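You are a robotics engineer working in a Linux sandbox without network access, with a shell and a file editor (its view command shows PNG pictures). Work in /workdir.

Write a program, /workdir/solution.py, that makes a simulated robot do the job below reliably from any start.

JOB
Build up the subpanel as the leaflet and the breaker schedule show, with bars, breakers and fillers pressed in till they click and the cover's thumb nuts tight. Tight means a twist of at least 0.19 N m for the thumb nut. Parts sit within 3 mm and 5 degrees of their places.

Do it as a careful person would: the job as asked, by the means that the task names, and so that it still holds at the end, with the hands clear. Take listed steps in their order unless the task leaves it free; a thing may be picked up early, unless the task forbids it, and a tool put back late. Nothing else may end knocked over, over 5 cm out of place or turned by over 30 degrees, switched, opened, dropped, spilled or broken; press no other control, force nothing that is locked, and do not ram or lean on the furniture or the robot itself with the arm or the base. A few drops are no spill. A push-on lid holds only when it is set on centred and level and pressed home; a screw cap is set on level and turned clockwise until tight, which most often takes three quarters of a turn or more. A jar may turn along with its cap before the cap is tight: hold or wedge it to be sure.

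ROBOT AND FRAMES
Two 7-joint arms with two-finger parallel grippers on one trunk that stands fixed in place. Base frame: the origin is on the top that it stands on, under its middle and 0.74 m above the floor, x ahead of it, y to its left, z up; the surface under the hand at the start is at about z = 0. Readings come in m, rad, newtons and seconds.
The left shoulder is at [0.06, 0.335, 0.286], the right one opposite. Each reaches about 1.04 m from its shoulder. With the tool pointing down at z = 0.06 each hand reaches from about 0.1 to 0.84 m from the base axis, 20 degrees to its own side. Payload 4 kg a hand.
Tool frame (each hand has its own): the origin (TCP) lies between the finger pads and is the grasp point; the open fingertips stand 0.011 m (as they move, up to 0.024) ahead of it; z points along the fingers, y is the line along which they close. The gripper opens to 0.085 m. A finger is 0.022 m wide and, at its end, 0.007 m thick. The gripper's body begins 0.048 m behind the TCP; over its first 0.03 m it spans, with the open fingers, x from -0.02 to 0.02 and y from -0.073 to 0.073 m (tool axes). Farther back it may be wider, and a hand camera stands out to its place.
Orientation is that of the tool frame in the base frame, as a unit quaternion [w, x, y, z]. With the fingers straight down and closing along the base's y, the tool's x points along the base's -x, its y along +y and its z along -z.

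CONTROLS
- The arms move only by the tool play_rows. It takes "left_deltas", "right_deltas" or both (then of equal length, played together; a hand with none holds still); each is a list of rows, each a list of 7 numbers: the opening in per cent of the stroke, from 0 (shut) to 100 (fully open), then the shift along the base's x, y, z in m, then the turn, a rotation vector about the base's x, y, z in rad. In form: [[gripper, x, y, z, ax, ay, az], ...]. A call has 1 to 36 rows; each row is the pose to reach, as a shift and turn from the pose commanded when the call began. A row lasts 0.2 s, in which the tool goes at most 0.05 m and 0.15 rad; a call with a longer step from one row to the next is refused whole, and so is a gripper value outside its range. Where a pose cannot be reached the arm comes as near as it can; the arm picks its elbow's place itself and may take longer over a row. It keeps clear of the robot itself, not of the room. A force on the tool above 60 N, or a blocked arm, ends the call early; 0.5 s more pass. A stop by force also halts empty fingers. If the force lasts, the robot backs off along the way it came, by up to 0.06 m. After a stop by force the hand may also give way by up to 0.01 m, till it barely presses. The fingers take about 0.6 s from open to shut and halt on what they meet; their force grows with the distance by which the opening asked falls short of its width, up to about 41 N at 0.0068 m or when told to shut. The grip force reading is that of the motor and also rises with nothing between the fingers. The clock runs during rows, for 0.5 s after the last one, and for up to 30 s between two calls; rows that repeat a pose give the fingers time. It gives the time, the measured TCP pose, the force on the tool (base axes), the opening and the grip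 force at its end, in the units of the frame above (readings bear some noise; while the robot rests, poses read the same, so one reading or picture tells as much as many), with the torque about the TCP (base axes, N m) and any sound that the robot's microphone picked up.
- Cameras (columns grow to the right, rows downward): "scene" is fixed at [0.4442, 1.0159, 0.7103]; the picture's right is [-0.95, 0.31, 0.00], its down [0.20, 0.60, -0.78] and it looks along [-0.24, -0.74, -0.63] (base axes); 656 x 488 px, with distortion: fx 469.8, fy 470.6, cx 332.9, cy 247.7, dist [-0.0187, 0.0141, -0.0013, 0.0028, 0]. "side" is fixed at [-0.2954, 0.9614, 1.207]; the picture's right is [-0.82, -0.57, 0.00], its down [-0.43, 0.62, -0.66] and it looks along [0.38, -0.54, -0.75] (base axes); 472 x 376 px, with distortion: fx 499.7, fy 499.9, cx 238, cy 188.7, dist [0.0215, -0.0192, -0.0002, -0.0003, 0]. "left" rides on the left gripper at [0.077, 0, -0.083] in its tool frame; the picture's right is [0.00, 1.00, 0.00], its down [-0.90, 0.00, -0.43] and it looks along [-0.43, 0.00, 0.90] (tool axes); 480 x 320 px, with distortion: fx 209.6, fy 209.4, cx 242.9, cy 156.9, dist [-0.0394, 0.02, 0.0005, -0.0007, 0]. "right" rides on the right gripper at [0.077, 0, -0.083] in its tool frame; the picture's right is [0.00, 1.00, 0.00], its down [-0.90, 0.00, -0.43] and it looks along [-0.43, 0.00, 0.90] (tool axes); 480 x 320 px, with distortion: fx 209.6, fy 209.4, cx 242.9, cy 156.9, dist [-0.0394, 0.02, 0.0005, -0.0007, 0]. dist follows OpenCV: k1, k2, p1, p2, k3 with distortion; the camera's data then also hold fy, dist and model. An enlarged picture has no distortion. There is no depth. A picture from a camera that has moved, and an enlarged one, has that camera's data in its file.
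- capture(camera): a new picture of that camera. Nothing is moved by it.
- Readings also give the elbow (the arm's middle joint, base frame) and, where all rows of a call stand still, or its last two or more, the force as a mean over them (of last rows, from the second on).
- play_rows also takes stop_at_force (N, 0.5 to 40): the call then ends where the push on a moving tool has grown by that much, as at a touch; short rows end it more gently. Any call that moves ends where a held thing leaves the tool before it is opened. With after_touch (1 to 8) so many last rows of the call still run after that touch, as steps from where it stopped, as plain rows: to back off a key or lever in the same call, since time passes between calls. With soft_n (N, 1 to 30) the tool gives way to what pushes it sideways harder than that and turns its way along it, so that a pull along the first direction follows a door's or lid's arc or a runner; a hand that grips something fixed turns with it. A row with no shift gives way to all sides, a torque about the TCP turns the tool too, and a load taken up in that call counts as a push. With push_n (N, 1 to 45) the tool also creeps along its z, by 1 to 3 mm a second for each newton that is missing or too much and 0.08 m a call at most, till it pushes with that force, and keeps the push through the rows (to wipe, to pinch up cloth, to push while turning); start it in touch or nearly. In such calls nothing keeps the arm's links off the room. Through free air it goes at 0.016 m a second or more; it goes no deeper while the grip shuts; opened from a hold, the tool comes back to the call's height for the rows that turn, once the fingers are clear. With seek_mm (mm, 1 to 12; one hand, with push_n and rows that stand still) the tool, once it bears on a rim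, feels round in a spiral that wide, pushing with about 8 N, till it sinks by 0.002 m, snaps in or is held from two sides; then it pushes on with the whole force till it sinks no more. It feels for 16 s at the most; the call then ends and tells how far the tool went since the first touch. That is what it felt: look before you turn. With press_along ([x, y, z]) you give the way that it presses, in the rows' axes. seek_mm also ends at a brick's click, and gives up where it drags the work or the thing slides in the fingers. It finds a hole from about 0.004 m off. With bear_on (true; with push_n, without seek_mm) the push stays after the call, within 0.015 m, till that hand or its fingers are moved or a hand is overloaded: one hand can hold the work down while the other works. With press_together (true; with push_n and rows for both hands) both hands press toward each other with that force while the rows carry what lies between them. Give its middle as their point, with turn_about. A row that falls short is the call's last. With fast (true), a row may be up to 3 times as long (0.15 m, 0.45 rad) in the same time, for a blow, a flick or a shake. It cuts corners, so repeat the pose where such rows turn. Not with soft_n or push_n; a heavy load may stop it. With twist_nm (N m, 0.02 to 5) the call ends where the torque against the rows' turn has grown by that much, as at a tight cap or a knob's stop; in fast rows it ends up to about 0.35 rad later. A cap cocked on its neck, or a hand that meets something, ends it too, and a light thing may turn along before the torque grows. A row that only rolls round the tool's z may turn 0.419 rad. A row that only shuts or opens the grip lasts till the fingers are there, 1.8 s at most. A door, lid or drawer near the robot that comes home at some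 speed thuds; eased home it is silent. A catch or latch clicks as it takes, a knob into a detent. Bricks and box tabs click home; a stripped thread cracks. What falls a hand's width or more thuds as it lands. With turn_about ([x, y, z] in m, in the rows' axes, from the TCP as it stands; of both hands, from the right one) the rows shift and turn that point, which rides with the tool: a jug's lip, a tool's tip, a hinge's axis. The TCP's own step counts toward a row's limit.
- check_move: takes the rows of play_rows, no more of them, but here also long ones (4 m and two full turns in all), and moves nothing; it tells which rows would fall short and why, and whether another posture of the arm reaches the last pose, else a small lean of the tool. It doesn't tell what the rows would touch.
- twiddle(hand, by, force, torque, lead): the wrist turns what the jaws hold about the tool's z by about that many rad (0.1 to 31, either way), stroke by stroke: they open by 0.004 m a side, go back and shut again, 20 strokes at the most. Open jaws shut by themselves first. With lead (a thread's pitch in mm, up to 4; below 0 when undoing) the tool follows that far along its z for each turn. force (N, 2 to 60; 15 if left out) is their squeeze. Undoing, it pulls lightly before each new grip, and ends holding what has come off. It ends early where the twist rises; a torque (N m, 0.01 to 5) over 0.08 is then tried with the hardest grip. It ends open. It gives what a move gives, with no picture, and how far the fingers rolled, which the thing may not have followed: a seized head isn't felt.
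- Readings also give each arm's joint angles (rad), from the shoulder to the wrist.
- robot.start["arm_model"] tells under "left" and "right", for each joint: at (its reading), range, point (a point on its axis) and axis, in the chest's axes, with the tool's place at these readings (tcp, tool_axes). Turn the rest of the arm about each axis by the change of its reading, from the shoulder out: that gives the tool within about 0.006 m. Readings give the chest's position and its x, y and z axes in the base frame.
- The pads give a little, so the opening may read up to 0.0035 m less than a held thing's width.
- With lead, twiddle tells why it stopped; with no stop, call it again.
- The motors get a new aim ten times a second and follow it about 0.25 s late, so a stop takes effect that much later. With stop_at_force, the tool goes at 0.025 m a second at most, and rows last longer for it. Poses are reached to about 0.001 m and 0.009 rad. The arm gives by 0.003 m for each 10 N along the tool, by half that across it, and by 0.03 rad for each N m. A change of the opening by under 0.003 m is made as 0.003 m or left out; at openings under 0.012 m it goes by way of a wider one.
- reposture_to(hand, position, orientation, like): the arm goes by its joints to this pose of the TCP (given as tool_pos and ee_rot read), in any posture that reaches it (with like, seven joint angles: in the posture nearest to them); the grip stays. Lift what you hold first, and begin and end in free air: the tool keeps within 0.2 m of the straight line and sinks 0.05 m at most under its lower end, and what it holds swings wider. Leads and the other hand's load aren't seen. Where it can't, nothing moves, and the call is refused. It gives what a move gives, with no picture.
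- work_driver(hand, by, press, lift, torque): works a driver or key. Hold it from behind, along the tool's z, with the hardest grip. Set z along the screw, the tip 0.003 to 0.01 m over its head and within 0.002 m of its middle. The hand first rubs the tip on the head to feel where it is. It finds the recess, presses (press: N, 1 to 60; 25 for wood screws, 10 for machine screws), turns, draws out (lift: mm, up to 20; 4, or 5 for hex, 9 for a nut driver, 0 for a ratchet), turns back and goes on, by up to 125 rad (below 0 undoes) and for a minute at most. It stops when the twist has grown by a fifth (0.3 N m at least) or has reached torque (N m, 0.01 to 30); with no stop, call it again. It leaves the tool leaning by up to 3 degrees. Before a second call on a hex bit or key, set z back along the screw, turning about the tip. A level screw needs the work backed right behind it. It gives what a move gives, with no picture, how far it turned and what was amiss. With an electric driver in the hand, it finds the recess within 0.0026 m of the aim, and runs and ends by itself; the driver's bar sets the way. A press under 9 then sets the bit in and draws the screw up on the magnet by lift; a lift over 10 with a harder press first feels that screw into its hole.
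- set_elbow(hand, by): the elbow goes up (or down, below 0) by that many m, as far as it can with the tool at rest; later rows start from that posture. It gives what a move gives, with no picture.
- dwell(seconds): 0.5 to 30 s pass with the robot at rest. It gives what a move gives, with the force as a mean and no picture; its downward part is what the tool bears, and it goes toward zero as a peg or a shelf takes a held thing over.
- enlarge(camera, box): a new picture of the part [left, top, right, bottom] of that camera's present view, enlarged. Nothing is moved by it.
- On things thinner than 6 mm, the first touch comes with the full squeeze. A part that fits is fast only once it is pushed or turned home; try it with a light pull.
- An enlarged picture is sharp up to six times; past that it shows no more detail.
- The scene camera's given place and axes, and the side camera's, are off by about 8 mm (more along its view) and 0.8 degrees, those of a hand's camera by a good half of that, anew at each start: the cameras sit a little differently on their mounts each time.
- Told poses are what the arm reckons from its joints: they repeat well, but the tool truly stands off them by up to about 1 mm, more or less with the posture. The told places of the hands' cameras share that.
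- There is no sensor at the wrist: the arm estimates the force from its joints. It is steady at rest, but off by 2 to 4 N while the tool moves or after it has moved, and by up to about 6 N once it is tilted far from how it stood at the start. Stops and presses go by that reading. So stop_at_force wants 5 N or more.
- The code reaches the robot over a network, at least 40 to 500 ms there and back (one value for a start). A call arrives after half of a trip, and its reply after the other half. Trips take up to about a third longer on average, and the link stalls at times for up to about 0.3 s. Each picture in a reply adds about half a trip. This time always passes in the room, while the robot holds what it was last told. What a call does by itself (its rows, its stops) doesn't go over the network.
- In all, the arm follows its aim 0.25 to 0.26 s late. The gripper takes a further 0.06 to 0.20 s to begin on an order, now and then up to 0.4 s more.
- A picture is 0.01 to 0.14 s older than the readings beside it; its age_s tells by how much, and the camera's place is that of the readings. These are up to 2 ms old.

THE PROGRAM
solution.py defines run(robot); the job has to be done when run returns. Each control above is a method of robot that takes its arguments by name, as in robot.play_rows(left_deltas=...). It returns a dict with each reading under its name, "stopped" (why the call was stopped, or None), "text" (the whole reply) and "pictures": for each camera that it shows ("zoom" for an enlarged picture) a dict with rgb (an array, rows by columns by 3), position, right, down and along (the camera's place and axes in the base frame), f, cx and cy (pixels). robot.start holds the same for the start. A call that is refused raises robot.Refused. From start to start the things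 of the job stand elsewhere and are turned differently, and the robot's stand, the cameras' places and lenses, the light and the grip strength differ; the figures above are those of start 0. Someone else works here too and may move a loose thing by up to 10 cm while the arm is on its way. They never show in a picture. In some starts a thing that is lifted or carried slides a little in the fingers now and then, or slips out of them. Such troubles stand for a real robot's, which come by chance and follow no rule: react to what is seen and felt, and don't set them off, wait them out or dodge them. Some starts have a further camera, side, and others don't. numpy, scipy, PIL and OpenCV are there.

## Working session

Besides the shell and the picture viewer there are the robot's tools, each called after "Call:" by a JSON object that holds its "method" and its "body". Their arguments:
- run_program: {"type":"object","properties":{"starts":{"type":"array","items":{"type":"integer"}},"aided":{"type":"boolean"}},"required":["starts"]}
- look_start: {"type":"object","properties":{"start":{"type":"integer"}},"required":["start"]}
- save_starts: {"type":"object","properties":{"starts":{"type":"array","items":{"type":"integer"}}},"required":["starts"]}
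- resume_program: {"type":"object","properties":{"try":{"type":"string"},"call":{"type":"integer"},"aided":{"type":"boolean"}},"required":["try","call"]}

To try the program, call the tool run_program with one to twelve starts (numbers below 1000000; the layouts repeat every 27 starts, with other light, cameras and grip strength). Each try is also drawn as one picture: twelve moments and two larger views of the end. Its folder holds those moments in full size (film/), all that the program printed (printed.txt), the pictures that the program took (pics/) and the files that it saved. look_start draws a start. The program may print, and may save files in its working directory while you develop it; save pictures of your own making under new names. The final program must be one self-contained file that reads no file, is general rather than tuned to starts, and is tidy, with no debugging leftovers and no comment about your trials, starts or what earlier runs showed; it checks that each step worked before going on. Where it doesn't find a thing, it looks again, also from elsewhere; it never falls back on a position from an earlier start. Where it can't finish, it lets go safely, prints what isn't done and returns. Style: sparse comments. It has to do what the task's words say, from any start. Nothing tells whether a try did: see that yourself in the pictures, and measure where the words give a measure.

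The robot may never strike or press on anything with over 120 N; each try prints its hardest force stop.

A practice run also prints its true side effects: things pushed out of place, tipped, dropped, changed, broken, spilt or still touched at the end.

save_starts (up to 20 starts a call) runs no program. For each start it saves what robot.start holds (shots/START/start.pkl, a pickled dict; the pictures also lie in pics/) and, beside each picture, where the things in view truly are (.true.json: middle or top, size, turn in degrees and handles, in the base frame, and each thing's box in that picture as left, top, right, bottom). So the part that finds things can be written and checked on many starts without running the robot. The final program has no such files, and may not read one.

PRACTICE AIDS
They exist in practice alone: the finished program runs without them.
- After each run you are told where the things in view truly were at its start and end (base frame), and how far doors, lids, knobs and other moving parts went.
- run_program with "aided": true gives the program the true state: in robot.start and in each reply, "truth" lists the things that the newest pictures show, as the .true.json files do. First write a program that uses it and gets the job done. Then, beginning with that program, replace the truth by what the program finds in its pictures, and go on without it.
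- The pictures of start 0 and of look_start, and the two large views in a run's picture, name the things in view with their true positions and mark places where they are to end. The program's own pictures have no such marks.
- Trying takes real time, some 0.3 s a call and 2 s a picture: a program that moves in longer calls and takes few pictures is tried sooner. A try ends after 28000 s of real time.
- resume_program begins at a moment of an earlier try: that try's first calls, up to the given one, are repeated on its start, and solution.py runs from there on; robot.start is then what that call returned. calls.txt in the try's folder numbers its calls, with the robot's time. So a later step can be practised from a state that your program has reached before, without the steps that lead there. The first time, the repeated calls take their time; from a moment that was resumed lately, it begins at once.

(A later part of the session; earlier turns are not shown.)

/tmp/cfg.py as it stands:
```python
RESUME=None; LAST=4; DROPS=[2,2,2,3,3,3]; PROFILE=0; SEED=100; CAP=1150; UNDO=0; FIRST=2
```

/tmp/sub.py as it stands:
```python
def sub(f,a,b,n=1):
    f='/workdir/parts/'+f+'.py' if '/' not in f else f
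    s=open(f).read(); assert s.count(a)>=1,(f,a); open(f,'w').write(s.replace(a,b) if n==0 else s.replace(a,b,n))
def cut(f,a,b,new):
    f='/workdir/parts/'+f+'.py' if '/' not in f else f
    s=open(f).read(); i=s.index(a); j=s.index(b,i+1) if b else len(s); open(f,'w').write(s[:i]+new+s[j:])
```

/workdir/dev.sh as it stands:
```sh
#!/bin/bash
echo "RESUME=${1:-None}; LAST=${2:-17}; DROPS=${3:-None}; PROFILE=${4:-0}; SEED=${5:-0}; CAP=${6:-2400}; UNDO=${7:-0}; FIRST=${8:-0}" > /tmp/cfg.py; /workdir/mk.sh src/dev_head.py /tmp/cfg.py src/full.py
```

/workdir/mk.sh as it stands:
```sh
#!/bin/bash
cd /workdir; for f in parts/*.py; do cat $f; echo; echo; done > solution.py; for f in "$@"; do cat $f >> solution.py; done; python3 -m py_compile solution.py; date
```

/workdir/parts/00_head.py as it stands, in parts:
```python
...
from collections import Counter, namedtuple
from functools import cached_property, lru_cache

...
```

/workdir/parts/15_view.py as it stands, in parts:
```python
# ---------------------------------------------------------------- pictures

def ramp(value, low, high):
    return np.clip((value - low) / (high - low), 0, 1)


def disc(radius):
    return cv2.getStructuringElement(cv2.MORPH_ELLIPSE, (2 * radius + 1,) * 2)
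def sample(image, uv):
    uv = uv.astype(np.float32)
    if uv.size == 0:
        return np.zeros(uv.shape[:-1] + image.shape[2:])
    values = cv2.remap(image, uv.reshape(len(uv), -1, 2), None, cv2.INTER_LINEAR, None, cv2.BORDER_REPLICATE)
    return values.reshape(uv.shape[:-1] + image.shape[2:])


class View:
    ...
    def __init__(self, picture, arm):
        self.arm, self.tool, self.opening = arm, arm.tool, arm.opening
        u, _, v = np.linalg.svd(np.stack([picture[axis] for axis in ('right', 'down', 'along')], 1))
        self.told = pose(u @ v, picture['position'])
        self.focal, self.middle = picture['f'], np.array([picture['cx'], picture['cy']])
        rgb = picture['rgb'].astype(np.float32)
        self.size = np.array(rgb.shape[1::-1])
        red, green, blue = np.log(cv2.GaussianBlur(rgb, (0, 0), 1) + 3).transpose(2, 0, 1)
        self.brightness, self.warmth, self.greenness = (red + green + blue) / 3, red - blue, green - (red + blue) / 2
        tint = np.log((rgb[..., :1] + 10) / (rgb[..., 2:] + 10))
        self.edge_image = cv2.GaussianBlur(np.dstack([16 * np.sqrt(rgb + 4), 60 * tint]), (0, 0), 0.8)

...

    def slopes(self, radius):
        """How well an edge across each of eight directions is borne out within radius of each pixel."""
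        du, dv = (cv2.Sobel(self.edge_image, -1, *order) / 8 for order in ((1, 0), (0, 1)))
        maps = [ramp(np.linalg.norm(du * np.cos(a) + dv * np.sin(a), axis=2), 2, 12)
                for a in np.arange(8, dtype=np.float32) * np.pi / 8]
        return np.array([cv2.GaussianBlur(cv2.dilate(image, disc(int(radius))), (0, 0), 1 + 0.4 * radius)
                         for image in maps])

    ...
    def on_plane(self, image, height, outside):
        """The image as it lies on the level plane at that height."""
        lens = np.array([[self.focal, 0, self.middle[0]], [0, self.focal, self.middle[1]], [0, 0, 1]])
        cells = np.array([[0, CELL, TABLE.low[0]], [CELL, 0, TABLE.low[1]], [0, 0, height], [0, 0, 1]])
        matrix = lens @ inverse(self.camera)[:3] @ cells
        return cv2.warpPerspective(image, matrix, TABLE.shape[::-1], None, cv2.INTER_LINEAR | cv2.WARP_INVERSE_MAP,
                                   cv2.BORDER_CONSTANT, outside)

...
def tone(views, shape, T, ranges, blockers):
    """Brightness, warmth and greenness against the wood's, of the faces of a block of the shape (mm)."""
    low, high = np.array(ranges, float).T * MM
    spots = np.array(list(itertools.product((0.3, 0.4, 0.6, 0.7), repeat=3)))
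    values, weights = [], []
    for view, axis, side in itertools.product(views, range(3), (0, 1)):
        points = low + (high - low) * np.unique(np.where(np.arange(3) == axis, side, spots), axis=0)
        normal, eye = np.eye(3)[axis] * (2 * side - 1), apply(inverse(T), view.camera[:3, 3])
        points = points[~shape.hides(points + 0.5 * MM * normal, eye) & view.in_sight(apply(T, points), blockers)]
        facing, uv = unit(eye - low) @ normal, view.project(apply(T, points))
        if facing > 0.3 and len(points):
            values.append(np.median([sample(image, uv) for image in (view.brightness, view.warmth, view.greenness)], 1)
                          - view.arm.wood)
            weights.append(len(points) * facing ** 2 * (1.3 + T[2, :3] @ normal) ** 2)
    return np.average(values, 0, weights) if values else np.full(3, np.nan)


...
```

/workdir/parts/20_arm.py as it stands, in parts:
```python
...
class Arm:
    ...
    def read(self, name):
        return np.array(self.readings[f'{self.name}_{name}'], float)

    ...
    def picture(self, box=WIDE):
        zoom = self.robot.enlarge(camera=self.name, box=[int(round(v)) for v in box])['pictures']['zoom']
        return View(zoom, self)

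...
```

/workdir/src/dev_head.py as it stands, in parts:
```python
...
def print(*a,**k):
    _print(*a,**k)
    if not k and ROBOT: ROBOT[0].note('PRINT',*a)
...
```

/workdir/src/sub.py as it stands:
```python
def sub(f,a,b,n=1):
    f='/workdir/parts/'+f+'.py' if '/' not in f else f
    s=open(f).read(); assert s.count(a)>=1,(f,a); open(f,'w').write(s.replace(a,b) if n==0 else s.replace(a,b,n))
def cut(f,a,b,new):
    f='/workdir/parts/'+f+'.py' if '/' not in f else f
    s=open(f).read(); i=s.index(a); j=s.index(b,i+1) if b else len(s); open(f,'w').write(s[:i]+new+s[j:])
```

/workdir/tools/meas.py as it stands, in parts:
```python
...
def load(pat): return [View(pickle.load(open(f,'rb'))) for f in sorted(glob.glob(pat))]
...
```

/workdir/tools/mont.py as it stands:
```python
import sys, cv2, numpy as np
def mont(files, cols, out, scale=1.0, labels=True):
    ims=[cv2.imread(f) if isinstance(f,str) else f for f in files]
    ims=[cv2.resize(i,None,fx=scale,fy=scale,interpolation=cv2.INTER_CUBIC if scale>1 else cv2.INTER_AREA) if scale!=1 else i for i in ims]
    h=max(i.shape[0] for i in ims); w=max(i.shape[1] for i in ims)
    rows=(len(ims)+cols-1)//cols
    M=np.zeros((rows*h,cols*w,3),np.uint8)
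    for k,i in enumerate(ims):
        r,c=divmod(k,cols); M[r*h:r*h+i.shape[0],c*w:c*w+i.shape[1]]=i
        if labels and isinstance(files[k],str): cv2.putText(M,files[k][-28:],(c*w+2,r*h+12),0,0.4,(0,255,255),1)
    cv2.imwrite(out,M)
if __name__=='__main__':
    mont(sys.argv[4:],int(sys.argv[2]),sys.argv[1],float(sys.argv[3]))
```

```bash
cd /workdir; python3 -c "
import pickle
p=pickle.load(open('runs/032_start111/views/'+sorted(__import__('os').listdir('runs/032_start111/views'))[0],'rb')); print({k:getattr(v,'shape',v) for k,v in p.items()})"; grep -n "brightness\|warmth\|greenness\|edge_image\|\.foreground" parts/*.py; cat src/offline.py; df -h /workdir /tmp; free -m; ls runs | tail -30
```

```text
{'position': (3,), 'right': (3,), 'down': (3,), 'along': (3,), 'f': 328.4, 'cx': 244.0, 'cy': 251.3, 'age_s': 0.023, 'rgb': (320, 480, 3), 'hand': 'right', 'tool': (4, 4), 'opening': 0.0853, 'call': 101, 'error': (4, 4), 'wood': (3,)}
parts/15_view.py:30:        self.brightness, self.warmth, self.greenness = (red + green + blue) / 3, red - blue, green - (red + blue) / 2
parts/15_view.py:32:        self.edge_image = cv2.GaussianBlur(np.dstack([16 * np.sqrt(rgb + 4), 60 * tint]), (0, 0), 0.8)
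parts/15_view.py:40:        warmth, greenness = self.warmth - self.arm.wood[1], self.greenness - self.arm.wood[2]
parts/15_view.py:41:        dark = ramp(self.arm.wood[0] - self.brightness, 0.3, 0.8)
parts/15_view.py:42:        mask = np.maximum.reduce([ramp(0.1 * dark - warmth, 0.14, 0.26), ramp(warmth, 0.28, 0.42),
parts/15_view.py:43:                                  ramp(np.abs(greenness), 0.08, 0.14)]).astype(np.float32)
parts/15_view.py:48:        du, dv = (cv2.Sobel(self.edge_image, -1, *order) / 8 for order in ((1, 0), (0, 1)))
parts/15_view.py:101:        profile = np.mean([sample(self.edge_image, line + k * across) for k in (-1.5, 0, 1.5)], 0)
parts/15_view.py:197:        inside, outside = (sample(view.foreground, view.project(p[free])) for p in (within, beyond))
parts/15_view.py:204:    """Brightness, warmth and greenness against the wood's, of the faces of a block of the shape (mm)."""
parts/15_view.py:214:            values.append(np.median([sample(image, uv) for image in (view.brightness, view.warmth, view.greenness)], 1)
parts/15_view.py:221:    pixels = np.vstack([np.dstack([view.brightness, view.warmth, view.greenness])[::4, ::4].reshape(-1, 3)
parts/16_find.py:5:# Brightness of the body, warmth and greenness of the toggle.
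parts/16_find.py:91:    copper = np.max([view.on_plane(ramp(view.warmth - view.arm.wood[1], 0.1, 0.3).astype(np.float32), 0.015, 0)
parts/16_find.py:117:    top = np.nan_to_num(np.fmin.reduce([view.on_plane(view.foreground, height, np.nan) for view in views]))
parts/16_find.py:121:        solid = np.minimum(solid, view.on_plane(view.foreground, z, 1))
parts/16_find.py:161:        brightness, _, greenness = tone(views, shape, T, ((-7, 7), (-50, 50), (1.5, 16)), blockers)
parts/16_find.py:162:        return 'ground bar' if greenness > 0.12 else 'neutral bar' if brightness > -0.5 else None
parts/16_find.py:164:        _, warmth, greenness = tone(views, shape, T, ((-12, 12), (-12, 12), (5, 15)), blockers)
parts/16_find.py:165:        return 'thumb nut' if warmth > 0.15 and greenness > 0.07 else None
parts/30_table.py:31:            mask = (view.foreground > 0.5).astype(np.float32)
parts/30_table.py:55:        return (cv2.dilate(view.foreground, disc(4)) * (1 - 0.5 * view.silhouette(loose, 2))).astype(np.float32)
parts/35_strays.py:73:    old, new = (cv2.GaussianBlur(view.edge_image[..., :3], (0, 0), 1) for view in (before, after))
parts/50_hands.py:105:                    if sample(own[-1].foreground, own[-1].project(beyond)).mean() > 0.95:
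import pickle,sys,glob,json,time
sys.path.insert(0,'/workdir/tools')
from mont import mont
for f in sorted(glob.glob('/workdir/parts/*.py')): exec(compile(open(f).read(),f,'exec'))
np.set_printoptions(precision=2,suppress=True,linewidth=170)
class Fake:
    class Refused(Exception): pass
    def __init__(s,start): s.start=start
class FakeArm:
    def __init__(s,name): s.name=name; s.camera_error=np.eye(4)
def load_views(d,arms=None,name='views.pkl'):
    arms=arms or {n:FakeArm(n) for n in('left','right')}; V=[]
    for p in pickle.load(open(f'{d}/{name}','rb')):
        a=arms[p['hand']]; a.tool,a.opening=p['tool'],p['opening']; v=View(p,a); v.rgb=p['rgb']; v.d=p; V.append(v)
    for a in arms.values():
        if not hasattr(a,'wood'): a.wood=wood_tone([v for v in V if v.arm is a][:18])
    return V,arms
def draw(v,items,scale=2,gamma=0.7):
    im=cv2.resize((255*(v.rgb[...,::-1]/255.)**gamma).astype(np.uint8),None,fx=scale,fy=scale,interpolation=cv2.INTER_CUBIC)
    for it in items:
        sh,T=it[:2]; k,o=v.open_edges(sh,T,it[2] if len(it)>2 else ())
        for u in v.project(apply(T,sh.points[k])):
            q=np.round((u+.5)*scale-.5).astype(int); im[q[1]:q[1]+1+(scale>2),q[0]:q[0]+1+(scale>2)]=(255,0,255)
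    return im
def yaw_of(T): return np.degrees(np.arctan2(-T[0,1],T[1,1]))
KIND={'cable entry':'entry','subpanel cover':'cover','double breaker':'double','single breaker':'single','neutral bar':'bar','ground bar':'bar','filler plate':'filler','thumb nut':'nut'}
def load_run(d):
    V,arms=load_views(d); out=pickle.load(open(d+'/out.pkl','rb'))
    for n,a in arms.items(): a.camera_error,a.box=out[n]
    return V,arms,pickle.load(open(d+'/start.pkl','rb'))
def upgrade(s):
    if not isinstance(s.planes,list): s.planes=np.split(s.planes,s.first[1:]); s.balls=np.array([ball(x) for x in s.solids])
Filesystem      Size  Used Avail Use% Mounted on
/dev/vda        252G  8.3G   73G  11% /
/dev/vda        252G  8.3G   73G  11% /
               total        used        free      shared  buff/cache   available
Mem:            3984         341        3534          13         331        3642
Swap:              0           0           0
027_start73
028_start37
028_start76
029_start37
030_start100
030_start48
030_start60
030_start97
031_start108
031_start119
031_start124
031_start129
032_start111
032_start115
032_start121
032_start122
032_start126
032_start129
032_start132
032_start133
033_start109
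033_start110
033_start112
033_start113
033_start116
033_start117
033_start120
033_start123
033_start125
033_start128
```

```bash
cd /workdir; cp -r parts /tmp/parts_bak1; python3 - <<'E'
exec(open('/workdir/src/sub.py').read())
cut('15_view',"        rgb = picture['rgb'].astype(np.float32)","    def slopes(",'''        self.rgb, rgb = picture['rgb'], picture['rgb'].astype(np.float32)
        self.size = np.array(rgb.shape[1::-1])
        tint = np.log((rgb[..., :1] + 10) / (rgb[..., 2:] + 10))
        levels = cv2.GaussianBlur(np.dstack([16 * np.sqrt(rgb + 4), 60 * tint]), (0, 0), 0.8)
        self.edge_image = (FINE * levels).astype(np.int16)

    @property
    def camera(self):
        return self.told @ self.arm.camera_error

    def tones(self):
        """Brightness, warmth and greenness of each pixel."""
        logs = cv2.log(cv2.GaussianBlur(self.rgb.astype(np.float32), (0, 0), 1) + 3)
        return cv2.transform(logs, np.array([[1 / 3, 1 / 3, 1 / 3], [1, 0, -1], [-0.5, 1, -0.5]]))

    @cached_property
    def foreground(self):
        brightness, warmth, greenness = cv2.split(self.tones() - self.arm.wood)
        dark = ramp(-brightness, 0.3, 0.8)
        mask = np.maximum.reduce([ramp(0.1 * dark - warmth, 0.14, 0.26), ramp(warmth, 0.28, 0.42),
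                                  ramp(np.abs(greenness), 0.08, 0.14)]).astype(np.float32)
        return cv2.morphologyEx(mask, cv2.MORPH_CLOSE, np.ones((3, 3)))

''')
sub('15_view',"# ---------------------------------------------------------------- pictures\n\n","# ---------------------------------------------------------------- pictures\n\n# Edge images are kept as whole numbers, with so many to a grey level.\nFINE = 64\n\n\n")
sub('15_view',"cv2.Sobel(self.edge_image, -1, *order) / 8 for","cv2.Sobel(self.edge_image, cv2.CV_32F, *order) / (8 * FINE) for")
sub('15_view',"for k in (-1.5, 0, 1.5)], 0)\n","for k in (-1.5, 0, 1.5)], 0) / FINE\n")
sub('15_view','''    for view, axis, side in itertools.product(views, range(3), (0, 1)):
''','''    for (view, tones), axis, side in itertools.product([(view, view.tones()) for view in views], range(3), (0, 1)):
''')
sub('15_view','''            values.append(np.median([sample(image, uv) for image in (view.brightness, view.warmth, view.greenness)], 1)
                          - view.arm.wood)
''','''            values.append(np.median(sample(tones, uv), 0) - view.arm.wood)
''')
sub('15_view','''np.vstack([np.dstack([view.brightness, view.warmth, view.greenness])[::4, ::4].reshape(-1, 3)
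                        for view in views])''','''np.vstack([view.tones()[::4, ::4].reshape(-1, 3) for view in views])''')
sub('16_find','''    copper = np.max([view.on_plane(ramp(view.warmth - view.arm.wood[1], 0.1, 0.3).astype(np.float32), 0.015, 0)
                     for view in views], 0)
''','''    copper = reduce(np.maximum, (view.on_plane(ramp(view.tones()[..., 1] - view.arm.wood[1], 0.1, 0.3), 0.015, 0)
                                 for view in views))
''')
sub('16_find',"np.fmin.reduce([view.on_plane(view.foreground, height, np.nan) for view in views])","reduce(np.fmin, (view.on_plane(view.foreground, height, np.nan) for view in views))")
sub('00_head',"import cached_property, lru_cache","import cached_property, lru_cache, reduce")
sub('35_strays',"cv2.GaussianBlur(view.edge_image[..., :3], (0, 0), 1)","cv2.GaussianBlur(view.edge_image[..., :3] / np.float32(FINE), (0, 0), 1)")
E
OMP_NUM_THREADS=1 timeout 570 python3 src/t29.py runs/032_start111 & OMP_NUM_THREADS=1 timeout 570 python3 src/t29.py runs/032_start115; wait
```

```text
base 47/49/peak 97
032_start111 36 104s 187/58/peak 263 [ 268.8 -430.    -0.5] miss {} mean 1.590 [] clutter 200902
base 47/49/peak 97
032_start115 26 106s 170/58/peak 228 [320.5 119.9   0.3] miss {} mean 1.513 [('20 A breaker', 1.35, 'ok')] clutter 270460
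```

```bash
cd /workdir; ./dev.sh None 17 None 0 0 5400 0
```

```text
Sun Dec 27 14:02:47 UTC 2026
```

Call:
{"method": "run_program", "body": {"starts": [136,137,139,140,143,144,147,150,152,155,158,161], "aided": true}}

```text
start 136: the program ran to its end; ended at 1656 s after 692 calls; force stops 0; side effects: none; picture: runs/034_start136/film.png
truly, at the start (base frame, m): cable entry middle [0.214, 0.184, 0.017], turned -180.0 degrees; cable entry middle [0.172, 0.271, 0.017], turned 20.0 degrees; subpanel cover middle [0.406, 0.214, 0.016], turned 178.0 degrees; double breaker middle [0.144, -0.221, 0.025], turned 124.0 degrees; single breaker middle [0.094, -0.436, 0.012], turned 99.0 degrees; single breaker middle [0.292, -0.347, 0.012], turned 70.0 degrees; single breaker middle [0.254, -0.511, 0.012], turned 25.0 degrees; single breaker middle [0.514, -0.383, 0.012], turned -126.0 degrees; double breaker middle [0.452, -0.291, 0.036], turned -90.0 degrees; single breaker middle [0.566, -0.488, 0.012], turned 89.0 degrees; single breaker middle [0.496, -0.033, 0.012], turned 151.0 degrees; neutral bar middle [0.106, 0.067, 0.007], turned 54.0 degrees; ground bar middle [0.105, -0.06, 0.007], turned -149.0 degrees; filler plate middle [0.385, -0.41, 0.012], turned 3.0 degrees; thumb nut middle [0.489, -0.186, 0.008], turned -28.0 degrees; filler plate middle [0.412, -0.474, 0.012], turned -72.0 degrees
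truly, at the end (base frame, m): cable entry middle [0.423, -0.03, 0.044], turned 90.0 degrees; cable entry middle [0.423, -0.13, 0.044], turned -90.0 degrees; subpanel cover middle [0.319, -0.081, 0.077], turned -90.0 degrees; double breaker middle [0.359, -0.029, 0.051], turned -90.0 degrees; single breaker middle [0.359, -0.067, 0.051], turned -90.0 degrees; single breaker middle [0.281, -0.042, 0.051], turned -90.0 degrees; single breaker middle [0.359, -0.118, 0.051], turned -90.0 degrees; single breaker middle [0.281, -0.143, 0.051], turned -90.0 degrees; double breaker middle [0.281, -0.08, 0.051], turned 90.0 degrees; single breaker middle [0.281, -0.118, 0.051], turned -90.0 degrees; single breaker middle [0.359, -0.093, 0.051], turned -90.0 degrees; neutral bar middle [0.32, 0.018, 0.015], turned -90.0 degrees; ground bar middle [0.32, -0.178, 0.015], turned -90.0 degrees; filler plate middle [0.358, -0.145, 0.07], turned -90.0 degrees; thumb nut middle [0.32, 0.041, 0.071], turned -29.0 degrees; filler plate middle [0.281, -0.017, 0.07], turned 90.0 degrees
Trouble with the 20 A breaker: the fingers missed the 20 A breaker
The subpanel is built up.

start 137: the program ran to its end; ended at 2222 s after 894 calls; force stops 0; side effects: none; picture: runs/034_start137/film.png
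truly, at the start (base frame, m): cable entry middle [0.283, 0.05, 0.017], turned -165.0 degrees; cable entry middle [0.079, -0.161, 0.017], turned -77.0 degrees; subpanel cover middle [0.386, -0.112, 0.016], turned -180.0 degrees; double breaker middle [0.365, -0.858, 0.025], turned 150.0 degrees; single breaker middle [0.415, -0.632, 0.012], turned 68.0 degrees; single breaker middle [0.488, -0.309, 0.012], turned 41.0 degrees; single breaker middle [0.533, -0.809, 0.012], turned 139.0 degrees; single breaker middle [0.231, -0.753, 0.012], turned -96.0 degrees; double breaker middle [0.543, -0.668, 0.025], turned -109.0 degrees; single breaker middle [0.484, -0.495, 0.012], turned -1.0 degrees; single breaker middle [0.077, -0.536, 0.012], turned 66.0 degrees; neutral bar middle [0.178, 0.038, 0.007], turned 125.0 degrees; ground bar middle [0.155, -0.324, 0.007], turned 6.0 degrees; filler plate middle [0.306, -0.617, 0.012], turned -118.0 degrees; thumb nut middle [0.514, -0.588, 0.008], turned 132.0 degrees; filler plate middle [0.118, -0.83, 0.012], turned -145.0 degrees
truly, at the end (base frame, m): cable entry middle [0.424, -0.43, 0.044], turned 90.0 degrees; cable entry middle [0.424, -0.33, 0.044], turned 90.0 degrees; subpanel cover middle [0.319, -0.381, 0.077], turned 90.0 degrees; double breaker middle [0.359, -0.33, 0.051], turned -90.0 degrees; single breaker middle [0.359, -0.367, 0.051], turned -90.0 degrees; single breaker middle [0.359, -0.393, 0.051], turned -90.0 degrees; single breaker middle [0.359, -0.418, 0.051], turned -90.0 degrees; single breaker middle [0.281, -0.443, 0.051], turned -90.0 degrees; double breaker middle [0.281, -0.38, 0.051], turned -90.0 degrees; single breaker middle [0.281, -0.418, 0.051], turned -90.0 degrees; single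 breaker middle [0.281, -0.342, 0.051], turned 90.0 degrees; neutral bar middle [0.32, -0.282, 0.015], turned -90.0 degrees; ground bar middle [0.32, -0.478, 0.015], turned -90.0 degrees; filler plate middle [0.358, -0.445, 0.07], turned 90.0 degrees; thumb nut middle [0.32, -0.259, 0.071], turned 157.0 degrees; filler plate middle [0.281, -0.317, 0.07], turned 90.0 degrees
Trouble with the filler: the filler does not go into its seat
The subpanel is built up.

start 139: the program ran to its end; ended at 2194 s after 858 calls; force stops 0; side effects: none; picture: runs/034_start139/film.png
truly, at the start (base frame, m): cable entry middle [0.074, -0.116, 0.017], turned -57.0 degrees; cable entry middle [0.161, -0.264, 0.017], turned 75.0 degrees; subpanel cover middle [0.371, -0.223, 0.016], turned -93.0 degrees; double breaker middle [0.323, -0.71, 0.025], turned -74.0 degrees; single breaker middle [0.065, -0.894, 0.012], turned 93.0 degrees; single breaker middle [0.212, -0.86, 0.012], turned -5.0 degrees; single breaker middle [0.602, -0.877, 0.012], turned 62.0 degrees; single breaker middle [0.046, -0.671, 0.012], turned -19.0 degrees; double breaker middle [0.486, -0.804, 0.036], turned -98.0 degrees; single breaker middle [0.41, -0.919, 0.012], turned -35.0 degrees; single breaker middle [0.478, -0.549, 0.012], turned 158.0 degrees; neutral bar middle [0.151, -0.478, 0.007], turned -9.0 degrees; ground bar middle [0.163, -0.652, 0.007], turned -9.0 degrees; filler plate middle [0.472, -0.651, 0.012], turned 131.0 degrees; thumb nut middle [0.383, -0.808, 0.008], turned 5.0 degrees; filler plate middle [0.31, -0.798, 0.012], turned 178.0 degrees
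truly, at the end (base frame, m): cable entry middle [0.423, -0.58, 0.044], turned 90.0 degrees; cable entry middle [0.424, -0.48, 0.044], turned -90.0 degrees; subpanel cover middle [0.319, -0.529, 0.077], turned 90.0 degrees; double breaker middle [0.359, -0.479, 0.051], turned -90.0 degrees; single breaker middle [0.281, -0.568, 0.051], turned -90.0 degrees; single breaker middle [0.281, -0.594, 0.051], turned -90.0 degrees; single breaker middle [0.359, -0.568, 0.051], turned -90.0 degrees; single breaker middle [0.281, -0.492, 0.051], turned -90.0 degrees; double breaker middle [0.281, -0.53, 0.051], turned 90.0 degrees; single breaker middle [0.359, -0.517, 0.051], turned -90.0 degrees; single breaker middle [0.359, -0.543, 0.051], turned -90.0 degrees; neutral bar middle [0.32, -0.432, 0.015], turned 90.0 degrees; filler plate middle [0.28, -0.465, 0.07], turned -90.0 degrees; thumb nut middle [0.32, -0.409, 0.071], turned -176.0 degrees; filler plate middle [0.358, -0.592, 0.07], turned 90.0 degrees; thumb nut middle [0.32, -0.651, 0.071], turned -85.0 degrees
Trouble with the 60 A breaker: something is in the way of the 60 A breaker
The subpanel is built up.

start 140: the program ran to its end; ended at 2523 s after 1062 calls; force stops 0; side effects: none; picture: runs/034_start140/film.png
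truly, at the start (base frame, m): cable entry middle [0.165, -0.282, 0.017], turned -172.0 degrees; cable entry middle [0.152, -0.235, 0.017], turned 152.0 degrees; subpanel cover middle [0.372, -0.126, 0.016], turned -180.0 degrees; double breaker middle [0.113, -0.829, 0.025], turned 27.0 degrees; single breaker middle [0.137, -0.631, 0.012], turned -81.0 degrees; single breaker middle [0.16, -0.504, 0.012], turned -166.0 degrees; single breaker middle [0.378, -0.732, 0.012], turned 87.0 degrees; single breaker middle [0.27, -0.62, 0.012], turned 64.0 degrees; double breaker middle [0.029, -0.549, 0.025], turned -26.0 degrees; single breaker middle [0.427, -0.639, 0.012], turned 76.0 degrees; single breaker middle [0.495, -0.583, 0.012], turned 126.0 degrees; neutral bar middle [0.073, -0.085, 0.007], turned 177.0 degrees; ground bar middle [0.454, -0.823, 0.007], turned 121.0 degrees; filler plate middle [0.478, -0.416, 0.012], turned 85.0 degrees; thumb nut middle [0.181, -0.418, 0.008], turned -21.0 degrees; filler plate middle [0.362, -0.818, 0.012], turned -148.0 degrees
truly, at the end (base frame, m): cable entry middle [0.423, -0.43, 0.044], turned 90.0 degrees; cable entry middle [0.424, -0.33, 0.044], turned -90.0 degrees; subpanel cover middle [0.319, -0.38, 0.077], turned -90.0 degrees; double breaker middle [0.359, -0.329, 0.051], turned -90.0 degrees; single breaker middle [0.281, -0.418, 0.051], turned -90.0 degrees; single breaker middle [0.281, -0.342, 0.052], turned 90.0 degrees; single breaker middle [0.359, -0.418, 0.051], turned -90.0 degrees; single breaker middle [0.359, -0.393, 0.051], turned -90.0 degrees; double breaker middle [0.281, -0.38, 0.051], turned -90.0 degrees; single breaker middle [0.359, -0.367, 0.051], turned -90.0 degrees;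 single breaker middle [0.281, -0.443, 0.051], turned -90.0 degrees; neutral bar middle [0.32, -0.282, 0.015], turned -90.0 degrees; ground bar middle [0.32, -0.478, 0.015], turned -90.0 degrees; filler plate middle [0.358, -0.444, 0.07], turned -90.0 degrees; thumb nut middle [0.32, -0.259, 0.071], turned -143.0 degrees; filler plate middle [0.28, -0.317, 0.07], turned 90.0 degrees
Trouble with the neutral bar: the neutral bar slipped out of the fingers
Trouble with the neutral bar: the neutral bar slipped out of the fingers
Trouble with the neutral bar: the neutral bar slipped out of the fingers
Trouble with the neutral bar: the neutral bar slipped out of the fingers
Trouble with the ground bar: the fingers missed the ground bar
Trouble with the 20 A breaker: the 20 A breaker slipped out of the fingers
Trouble with the thumb nut: the thumb nut slipped out of the fingers
The subpanel is built up.

start 143: the program ran to its end; ended at 2429 s after 941 calls; force stops 0; side effects: none; picture: runs/034_start143/film.png
truly, at the start (base frame, m): cable entry middle [0.18, -0.208, 0.017], turned 63.0 degrees; cable entry middle [0.243, -0.016, 0.017], turned 115.0 degrees; subpanel cover middle [0.399, 0.056, 0.016], turned 94.0 degrees; double breaker middle [0.276, -0.722, 0.025], turned 168.0 degrees; single breaker middle [0.501, -0.294, 0.012], turned -163.0 degrees; single breaker middle [0.308, -0.461, 0.012], turned 118.0 degrees; single breaker middle [0.132, -0.583, 0.012], turned 76.0 degrees; single breaker middle [0.299, -0.591, 0.012], turned 23.0 degrees; double breaker middle [0.096, -0.467, 0.025], turned -164.0 degrees; single breaker middle [0.494, -0.635, 0.012], turned 176.0 degrees; single breaker middle [0.454, -0.498, 0.012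], turned 59.0 degrees; neutral bar middle [0.075, -0.091, 0.007], turned 91.0 degrees; ground bar middle [0.217, -0.568, 0.007], turned 2.0 degrees; filler plate middle [0.421, -0.75, 0.012], turned 28.0 degrees; thumb nut middle [0.122, -0.278, 0.008], turned -100.0 degrees; filler plate middle [0.408, -0.657, 0.012], turned 168.0 degrees
truly, at the end (base frame, m): cable entry middle [0.423, -0.23, 0.044], turned -90.0 degrees; cable entry middle [0.424, -0.33, 0.044], turned -90.0 degrees; subpanel cover middle [0.32, -0.28, 0.077], turned -91.0 degrees; double breaker middle [0.359, -0.229, 0.051], turned -90.0 degrees; single breaker middle [0.359, -0.267, 0.051], turned -90.0 degrees; single breaker middle [0.359, -0.293, 0.051], turned -90.0 degrees; single breaker middle [0.359, -0.318, 0.051], turned -90.0 degrees; single breaker middle [0.281, -0.344, 0.051], turned 90.0 degrees; double breaker middle [0.281, -0.28, 0.051], turned 90.0 degrees; single breaker middle [0.281, -0.318, 0.051], turned -90.0 degrees; single breaker middle [0.281, -0.242, 0.051], turned 90.0 degrees; neutral bar middle [0.32, -0.182, 0.015], turned 90.0 degrees; ground bar middle [0.32, -0.378, 0.015], turned -90.0 degrees; filler plate middle [0.282, -0.216, 0.07], turned -90.0 degrees; thumb nut middle [0.123, -0.29, 0.008], turned -103.0 degrees; filler plate middle [0.359, -0.344, 0.07], turned -90.0 degrees
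Trouble with the neutral bar: the neutral bar slipped out of the fingers
Trouble with the 10 A breaker: the 10 A breaker slipped out of the fingers
Trouble with the thumb nut: a pose is out of the left arm's reach
Trouble with the thumb nut: a pose is out of the left arm's reach
Trouble with the thumb nut: the thumb nut is not where it was
Trouble with the thumb nut: the thumb nut is not where it was
Trouble with the thumb nut: a pose is out of the left arm's reach
Trouble with the thumb nut: there is no way to take the thumb nut
Trouble with the thumb nut: there is no way to take the thumb nut
Trouble with the thumb nut: there is no way to take the thumb nut
Trouble with the thumb nut: the thumb nut is not where it was
Trouble with the thumb nut: there is no way to take the thumb nut
Trouble with the thumb nut: there is no way to take the thumb nut
Not done: thumb nut

start 144: the program ran to its end; ended at 1964 s after 853 calls; force stops 0; side effects: none; picture: runs/034_start144/film.png
truly, at the start (base frame, m): cable entry middle [0.084, 0.034, 0.017], turned -65.0 degrees; cable entry middle [0.248, 0.056, 0.017], turned 13.0 degrees; subpanel cover middle [0.422, 0.012, 0.016], turned -95.0 degrees; double breaker middle [0.563, -0.71, 0.025], turned 134.0 degrees; single breaker middle [0.12, -0.22, 0.012], turned 102.0 degrees; single breaker middle [0.108, -0.543, 0.012], turned -4.0 degrees; single breaker middle [0.306, -0.559, 0.012], turned -7.0 degrees; single breaker middle [0.386, -0.452, 0.012], turned 93.0 degrees; double breaker middle [0.502, -0.331, 0.025], turned 132.0 degrees; single breaker middle [0.434, -0.588, 0.012], turned -25.0 degrees; single breaker middle [0.16, -0.415, 0.012], turned -148.0 degrees; neutral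 bar middle [0.197, -0.066, 0.007], turned -44.0 degrees; ground bar middle [0.228, -0.576, 0.007], turned -176.0 degrees; filler plate middle [0.114, -0.703, 0.012], turned -69.0 degrees; thumb nut middle [0.264, -0.462, 0.008], turned -153.0 degrees; filler plate middle [0.257, -0.724, 0.012], turned 125.0 degrees
truly, at the end (base frame, m): cable entry middle [0.424, -0.33, 0.044], turned 90.0 degrees; cable entry middle [0.424, -0.23, 0.044], turned 90.0 degrees; subpanel cover middle [0.32, -0.28, 0.077], turned 90.0 degrees; double breaker middle [0.359, -0.229, 0.051], turned -90.0 degrees; single breaker middle [0.359, -0.267, 0.051], turned 90.0 degrees; single breaker middle [0.281, -0.343, 0.052], turned 90.0 degrees; single breaker middle [0.359, -0.318, 0.051], turned -90.0 degrees; single breaker middle [0.359, -0.293, 0.051], turned -90.0 degrees; double breaker middle [0.281, -0.28, 0.051], turned -90.0 degrees; single breaker middle [0.281, -0.318, 0.051], turned -90.0 degrees; single breaker middle [0.281, -0.242, 0.051], turned 90.0 degrees; neutral bar middle [0.32, -0.182, 0.015], turned -90.0 degrees; ground bar middle [0.32, -0.378, 0.015], turned -90.0 degrees; filler plate middle [0.28, -0.216, 0.07], turned 90.0 degrees; thumb nut middle [0.32, -0.159, 0.071], turned -132.0 degrees; filler plate middle [0.359, -0.343, 0.07], turned -91.0 degrees
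Trouble with the 60 A breaker: the 60 A breaker slipped out of the fingers
Trouble with the 30 A breaker: the 30 A breaker slipped out of the fingers
Trouble with the 20 A breaker: the 20 A breaker slipped out of the fingers
The subpanel is built up.

start 147: the program ran to its end; ended at 2384 s after 876 calls; force stops 0; side effects: none; picture: runs/034_start147/film.png
truly, at the start (base frame, m): cable entry middle [0.228, -0.054, 0.017], turned 34.0 degrees; cable entry middle [0.165, -0.149, 0.017], turned 115.0 degrees; subpanel cover middle [0.42, -0.048, 0.016], turned 87.0 degrees; double breaker middle [0.157, -0.638, 0.025], turned -67.0 degrees; single breaker middle [0.484, -0.492, 0.012], turned 79.0 degrees; single breaker middle [0.502, -0.257, 0.012], turned -35.0 degrees; single breaker middle [0.329, -0.751, 0.012], turned -34.0 degrees; single breaker middle [0.076, -0.831, 0.012], turned -28.0 degrees; double breaker middle [0.487, -0.612, 0.025], turned -43.0 degrees; single breaker middle [0.469, -0.855, 0.012], turned 165.0 degrees; single breaker middle [0.479, -0.367, 0.012], turned 124.0 degrees; neutral bar middle [0.143, -0.261, 0.007], turned 165.0 degrees; ground bar middle [0.301, -0.595, 0.007], turned 21.0 degrees; filler plate middle [0.129, -0.464, 0.012], turned -145.0 degrees; thumb nut middle [0.349, -0.859, 0.008], turned -155.0 degrees; filler plate middle [0.233, -0.812, 0.012], turned 159.0 degrees
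truly, at the end (base frame, m): cable entry middle [0.424, -0.33, 0.044], turned -90.0 degrees; cable entry middle [0.424, -0.43, 0.044], turned -90.0 degrees; subpanel cover middle [0.32, -0.379, 0.077], turned -90.0 degrees; double breaker middle [0.359, -0.329, 0.051], turned -90.0 degrees; single breaker middle [0.359, -0.367, 0.051], turned -90.0 degrees; single breaker middle [0.359, -0.393, 0.051], turned -90.0 degrees; single breaker middle [0.359, -0.418, 0.051], turned -91.0 degrees; single breaker middle [0.281, -0.444, 0.051], turned -90.0 degrees; double breaker middle [0.281, -0.38, 0.051], turned -90.0 degrees; single breaker middle [0.281, -0.418, 0.051], turned -90.0 degrees; single breaker middle [0.281, -0.342, 0.051], turned 90.0 degrees; neutral bar middle [0.32, -0.282, 0.015], turned 90.0 degrees; ground bar middle [0.32, -0.478, 0.015], turned -90.0 degrees; filler plate middle [0.359, -0.443, 0.07], turned 90.0 degrees; thumb nut middle [0.32, -0.501, 0.071], turned -9.0 degrees; filler plate middle [0.281, -0.316, 0.07], turned -91.0 degrees
Trouble with the cable entry: the cable entry slipped out of the fingers
Trouble with the 60 A breaker: the 60 A breaker slipped out of the fingers
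Trouble with the 20 A breaker: the 20 A breaker slipped out of the fingers
Trouble: the right arm was stopped: stopped in row 1 (right hand): the held thing left the tool; the commanded pose is now the measured one
The subpanel is built up.

start 150: the program ran to its end; ended at 1697 s after 834 calls; force stops 0; side effects: none; picture: runs/034_start150/film.png
truly, at the start (base frame, m): cable entry middle [0.232, 0.058, 0.017], turned -142.0 degrees; cable entry middle [0.077, 0.047, 0.017], turned -3.0 degrees; subpanel cover middle [0.43, 0.02, 0.016], turned 93.0 degrees; double breaker middle [0.489, -0.363, 0.025], turned 94.0 degrees; single breaker middle [0.123, -0.431, 0.012], turned -9.0 degrees; single breaker middle [0.527, -0.637, 0.012], turned 22.0 degrees; single breaker middle [0.299, -0.599, 0.012], turned 64.0 degrees; single breaker middle [0.098, -0.573, 0.012], turned -32.0 degrees; double breaker middle [0.406, -0.576, 0.025], turned -175.0 degrees; single breaker middle [0.467, -0.478, 0.012], turned 49.0 degrees; single breaker middle [0.303, -0.475, 0.012], turned -21.0 degrees; neutral bar middle [0.131, -0.043, 0.007], turned -61.0 degrees; ground bar middle [0.147, -0.179, 0.007], turned 156.0 degrees; filler plate middle [0.125, -0.75, 0.012], turned 66.0 degrees; thumb nut middle [0.13, -0.274, 0.008], turned 56.0 degrees; filler plate middle [0.394, -0.669, 0.012], turned 144.0 degrees
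truly, at the end (base frame, m): cable entry middle [0.424, -0.23, 0.044], turned 90.0 degrees; cable entry middle [0.424, -0.33, 0.044], turned 90.0 degrees; subpanel cover middle [0.328, -0.266, 0.092], turned -85.0 degrees; double breaker middle [0.359, -0.229, 0.051], turned -90.0 degrees; single breaker middle [0.281, -0.317, 0.052], turned -90.0 degrees; single breaker middle [0.281, -0.343, 0.051], turned 90.0 degrees; single breaker middle [0.359, -0.318, 0.051], turned -90.0 degrees; single breaker middle [0.281, -0.242, 0.051], turned 90.0 degrees; double breaker middle [0.281, -0.28, 0.051], turned 90.0 degrees; single breaker middle [0.359, -0.267, 0.051], turned -90.0 degrees; single breaker middle [0.359, -0.293, 0.051], turned 90.0 degrees; neutral bar middle [0.32, -0.182, 0.015], turned -90.0 degrees; ground bar middle [0.32, -0.378, 0.015], turned -90.0 degrees; filler plate middle [0.125, -0.75, 0.012], turned 66.0 degrees; thumb nut middle [0.13, -0.274, 0.008], turned 56.0 degrees; filler plate middle [0.397, -0.677, 0.012], turned 146.0 degrees
Trouble with the filler: the filler does not go into its seat
Trouble with the filler: the filler does not go into its seat
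Trouble with the filler: the filler does not go into its seat
Trouble with the filler: the filler does not go into its seat
Trouble with the filler: the filler does not go into its seat
Not done: filler, filler, thumb nut, thumb nut

start 152: the program ran to its end; ended at 1193 s after 389 calls; force stops 0; side effects: none; picture: runs/034_start152/film.png
truly, at the start (base frame, m): cable entry middle [0.32, 0.462, 0.017], turned 149.0 degrees; cable entry middle [0.146, 0.398, 0.017], turned 103.0 degrees; subpanel cover middle [0.384, 0.294, 0.016], turned -180.0 degrees; double breaker middle [0.19, -0.04, 0.036], turned 0.0 degrees; single breaker middle [0.408, -0.16, 0.012], turned -83.0 degrees; single breaker middle [0.276, -0.202, 0.012], turned 86.0 degrees; single breaker middle [0.292, -0.37, 0.012], turned -148.0 degrees; single breaker middle [0.411, -0.283, 0.012], turned -162.0 degrees; double breaker middle [0.523, -0.327, 0.025], turned 125.0 degrees; single breaker middle [0.535, -0.446, 0.012], turned -12.0 degrees; single breaker middle [0.473, -0.061, 0.012], turned 72.0 degrees; neutral bar middle [0.175, 0.297, 0.007], turned 144.0 degrees; ground bar middle [0.16, -0.197, 0.007], turned -112.0 degrees; filler plate middle [0.177, -0.391, 0.012], turned 0.0 degrees; thumb nut middle [0.057, -0.162, 0.008], turned -32.0 degrees; filler plate middle [0.224, -0.47, 0.012], turned -51.0 degrees
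truly, at the end (base frame, m): cable entry middle [0.424, -0.03, 0.044], turned -90.0 degrees; cable entry middle [0.424, 0.07, 0.044], turned -90.0 degrees; subpanel cover middle [0.384, 0.294, 0.016], turned -180.0 degrees; double breaker middle [0.19, -0.04, 0.036], turned 0.0 degrees; single breaker middle [0.408, -0.16, 0.012], turned -83.0 degrees; single breaker middle [0.276, -0.202, 0.012], turned 86.0 degrees; single breaker middle [0.292, -0.37, 0.012], turned -148.0 degrees; single breaker middle [0.411, -0.283, 0.012], turned -162.0 degrees; double breaker middle [0.523, -0.327, 0.025], turned 125.0 degrees; single breaker middle [0.535, -0.446, 0.012], turned -12.0 degrees; single breaker middle [0.473, -0.061, 0.012], turned 72.0 degrees; neutral bar middle [0.411, 0.005, 0.015], turned -180.0 degrees; ground bar middle [0.16, -0.197, 0.007], turned -112.0 degrees; filler plate middle [0.177, -0.391, 0.012], turned 0.0 degrees; thumb nut middle [0.057, -0.162, 0.008], turned -32.0 degrees; filler plate middle [0.224, -0.47, 0.012], turned -51.0 degrees
Trouble with the neutral bar: the neutral bar slipped out of the fingers
Trouble with the neutral bar: there is no way to take the neutral bar
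Trouble with the neutral bar: there is no way to take the neutral bar
Trouble with the neutral bar: there is no way to take the neutral bar
Trouble with the neutral bar: there is no way to take the neutral bar
Trouble with the neutral bar: no neutral bar is seen
Trouble with the neutral bar: there is no way to take the neutral bar
Not done: neutral bar, ground bar, 60 A breaker, 15 A breaker, 20 A breaker, 10 A breaker, 20 A breaker, 30 A breaker, 15 A breaker, 20 A breaker, cover, filler, filler, thumb nut, thumb nut

start 155: the program ran to its end; ended at 1900 s after 766 calls; force stops 0; side effects: none; picture: runs/034_start155/film.png
truly, at the start (base frame, m): cable entry middle [0.145, -0.234, 0.017], turned -166.0 degrees; cable entry middle [0.203, 0.038, 0.017], turned 54.0 degrees; subpanel cover middle [0.395, -0.005, 0.016], turned -177.0 degrees; double breaker middle [0.278, -0.487, 0.025], turned 178.0 degrees; single breaker middle [0.085, -0.705, 0.012], turned -140.0 degrees; single breaker middle [0.065, -0.493, 0.012], turned -165.0 degrees; single breaker middle [0.491, -0.354, 0.012], turned -168.0 degrees; single breaker middle [0.309, -0.666, 0.012], turned -153.0 degrees; double breaker middle [0.42, -0.591, 0.025], turned 162.0 degrees; single breaker middle [0.435, -0.683, 0.036], turned -78.0 degrees; single breaker middle [0.481, -0.465, 0.012], turned 132.0 degrees; neutral bar middle [0.179, -0.08, 0.007], turned 58.0 degrees; ground bar middle [0.253, -0.582, 0.007], turned -94.0 degrees; filler plate middle [0.527, -0.692, 0.012], turned 137.0 degrees; thumb nut middle [0.202, -0.725, 0.008], turned -154.0 degrees; filler plate middle [0.565, -0.579, 0.012], turned -92.0 degrees
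truly, at the end (base frame, m): cable entry middle [0.424, -0.33, 0.044], turned 90.0 degrees; cable entry middle [0.424, -0.23, 0.044], turned -90.0 degrees; subpanel cover middle [0.32, -0.28, 0.077], turned -90.0 degrees; double breaker middle [0.359, -0.229, 0.051], turned -90.0 degrees; single breaker middle [0.281, -0.318, 0.051], turned -90.0 degrees; single breaker middle [0.281, -0.242, 0.051], turned -90.0 degrees; single breaker middle [0.359, -0.318, 0.051], turned -90.0 degrees; single breaker middle [0.281, -0.343, 0.051], turned 90.0 degrees; double breaker middle [0.281, -0.28, 0.051], turned 90.0 degrees; single breaker middle [0.359, -0.267, 0.051], turned 90.0 degrees; single breaker middle [0.359, -0.293, 0.051], turned -90.0 degrees; neutral bar middle [0.32, -0.182, 0.015], turned -90.0 degrees; ground bar middle [0.32, -0.378, 0.015], turned 90.0 degrees; filler plate middle [0.281, -0.216, 0.07], turned -91.0 degrees; thumb nut middle [0.32, -0.401, 0.071], turned 20.0 degrees; filler plate middle [0.359, -0.344, 0.07], turned 90.0 degrees
Trouble with the ground bar: the fingers missed the ground bar
Trouble with the 15 A breaker: the 15 A breaker slipped out of the fingers
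The subpanel is built up.

start 158: the program ran to its end; ended at 2463 s after 918 calls; force stops 0; side effects: none; picture: runs/034_start158/film.png
truly, at the start (base frame, m): cable entry middle [0.197, 0.351, 0.017], turned -129.0 degrees; cable entry middle [0.101, 0.048, 0.017], turned -125.0 degrees; subpanel cover middle [0.396, 0.294, 0.016], turned -176.0 degrees; double breaker middle [0.117, -0.151, 0.025], turned 32.0 degrees; single breaker middle [0.127, -0.033, 0.012], turned 83.0 degrees; single breaker middle [0.448, -0.247, 0.012], turned 91.0 degrees; single breaker middle [0.355, -0.28, 0.012], turned 161.0 degrees; single breaker middle [0.359, -0.449, 0.012], turned -9.0 degrees; double breaker middle [0.55, -0.292, 0.025], turned -114.0 degrees; single breaker middle [0.505, -0.415, 0.012], turned -121.0 degrees; single breaker middle [0.466, -0.171, 0.012], turned -100.0 degrees; neutral bar middle [0.163, 0.243, 0.007], turned -69.0 degrees; ground bar middle [0.158, 0.1, 0.007], turned 11.0 degrees; filler plate middle [0.293, -0.164, 0.012], turned 54.0 degrees; thumb nut middle [0.194, -0.283, 0.008], turned 168.0 degrees; filler plate middle [0.166, -0.426, 0.012], turned -17.0 degrees
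truly, at the end (base frame, m): cable entry middle [0.424, -0.03, 0.044], turned 90.0 degrees; cable entry middle [0.424, 0.07, 0.044], turned 90.0 degrees; subpanel cover middle [0.32, 0.02, 0.077], turned 90.0 degrees; double breaker middle [0.359, 0.071, 0.051], turned -90.0 degrees; single breaker middle [0.359, 0.033, 0.051], turned 90.0 degrees; single breaker middle [0.359, 0.007, 0.051], turned -90.0 degrees; single breaker middle [0.359, -0.018, 0.051], turned -90.0 degrees; single breaker middle [0.281, -0.044, 0.051], turned 90.0 degrees; double breaker middle [0.281, 0.02, 0.051], turned -90.0 degrees; single breaker middle [0.281, -0.018, 0.051], turned -90.0 degrees; single breaker middle [0.281, 0.058, 0.051], turned -90.0 degrees; neutral bar middle [0.32, 0.118, 0.015], turned -90.0 degrees; ground bar middle [0.32, -0.078, 0.015], turned -90.0 degrees; filler plate middle [0.359, -0.044, 0.07], turned 90.0 degrees; thumb nut middle [0.32, 0.141, 0.071], turned -32.0 degrees; filler plate middle [0.281, 0.083, 0.07], turned 90.0 degrees
Trouble with the 15 A breaker: the 15 A breaker slipped out of the fingers
Trouble with the 10 A breaker: the 10 A breaker slipped out of the fingers
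Trouble with the 10 A breaker: the 10 A breaker slipped out of the fingers
The subpanel is built up.

start 161: the program ran to its end; ended at 2491 s after 859 calls; force stops 0; side effects: none; picture: runs/034_start161/film.png
truly, at the start (base frame, m): cable entry middle [0.099, 0.205, 0.017], turned -106.0 degrees; cable entry middle [0.404, 0.554, 0.017], turned -73.0 degrees; subpanel cover middle [0.378, 0.376, 0.016], turned 0.0 degrees; double breaker middle [0.34, -0.053, 0.036], turned -90.0 degrees; single breaker middle [0.505, -0.053, 0.012], turned 129.0 degrees; single breaker middle [0.171, -0.115, 0.012], turned -1.0 degrees; single breaker middle [0.417, -0.202, 0.012], turned -26.0 degrees; single breaker middle [0.168, 0.083, 0.012], turned -157.0 degrees; double breaker middle [0.576, -0.184, 0.025], turned 121.0 degrees; single breaker middle [0.276, -0.24, 0.012], turned -30.0 degrees; single breaker middle [0.484, 0.083, 0.012], turned -37.0 degrees; neutral bar middle [0.25, 0.543, 0.007], turned 101.0 degrees; ground bar middle [0.299, -0.365, 0.007], turned -95.0 degrees; filler plate middle [0.159, -0.294, 0.012], turned 52.0 degrees; thumb nut middle [0.07, -0.169, 0.008], turned -106.0 degrees; filler plate middle [0.48, -0.328, 0.012], turned 79.0 degrees
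truly, at the end (base frame, m): cable entry middle [0.423, 0.17, 0.044], turned -90.0 degrees; cable entry middle [0.423, 0.07, 0.044], turned 90.0 degrees; subpanel cover middle [0.32, 0.119, 0.077], turned -90.0 degrees; double breaker middle [0.359, 0.171, 0.051], turned 90.0 degrees; single breaker middle [0.359, 0.133, 0.051], turned -90.0 degrees; single breaker middle [0.281, 0.158, 0.051], turned -90.0 degrees; single breaker middle [0.359, 0.082, 0.051], turned -90.0 degrees; single breaker middle [0.359, 0.107, 0.051], turned -90.0 degrees; double breaker middle [0.281, 0.12, 0.051], turned -90.0 degrees; single breaker middle [0.281, 0.082, 0.051], turned -90.0 degrees; single breaker middle [0.281, 0.057, 0.051], turned 90.0 degrees; neutral bar middle [0.32, 0.218, 0.015], turned -90.0 degrees; ground bar middle [0.32, 0.022, 0.015], turned -90.0 degrees; filler plate middle [0.359, 0.056, 0.07], turned -90.0 degrees; thumb nut middle [0.32, -0.001, 0.071], turned 1.0 degrees; filler plate middle [0.281, 0.183, 0.07], turned -90.0 degrees
Trouble with the neutral bar: the neutral bar slipped out of the fingers
Trouble with the 20 A breaker: the 20 A breaker slipped out of the fingers
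Trouble with the 20 A breaker: the 20 A breaker slipped out of the fingers
Trouble with the 20 A breaker: the 20 A breaker slipped out of the fingers
Trouble with the 20 A breaker: the 20 A breaker slipped out of the fingers
The subpanel is built up.
```

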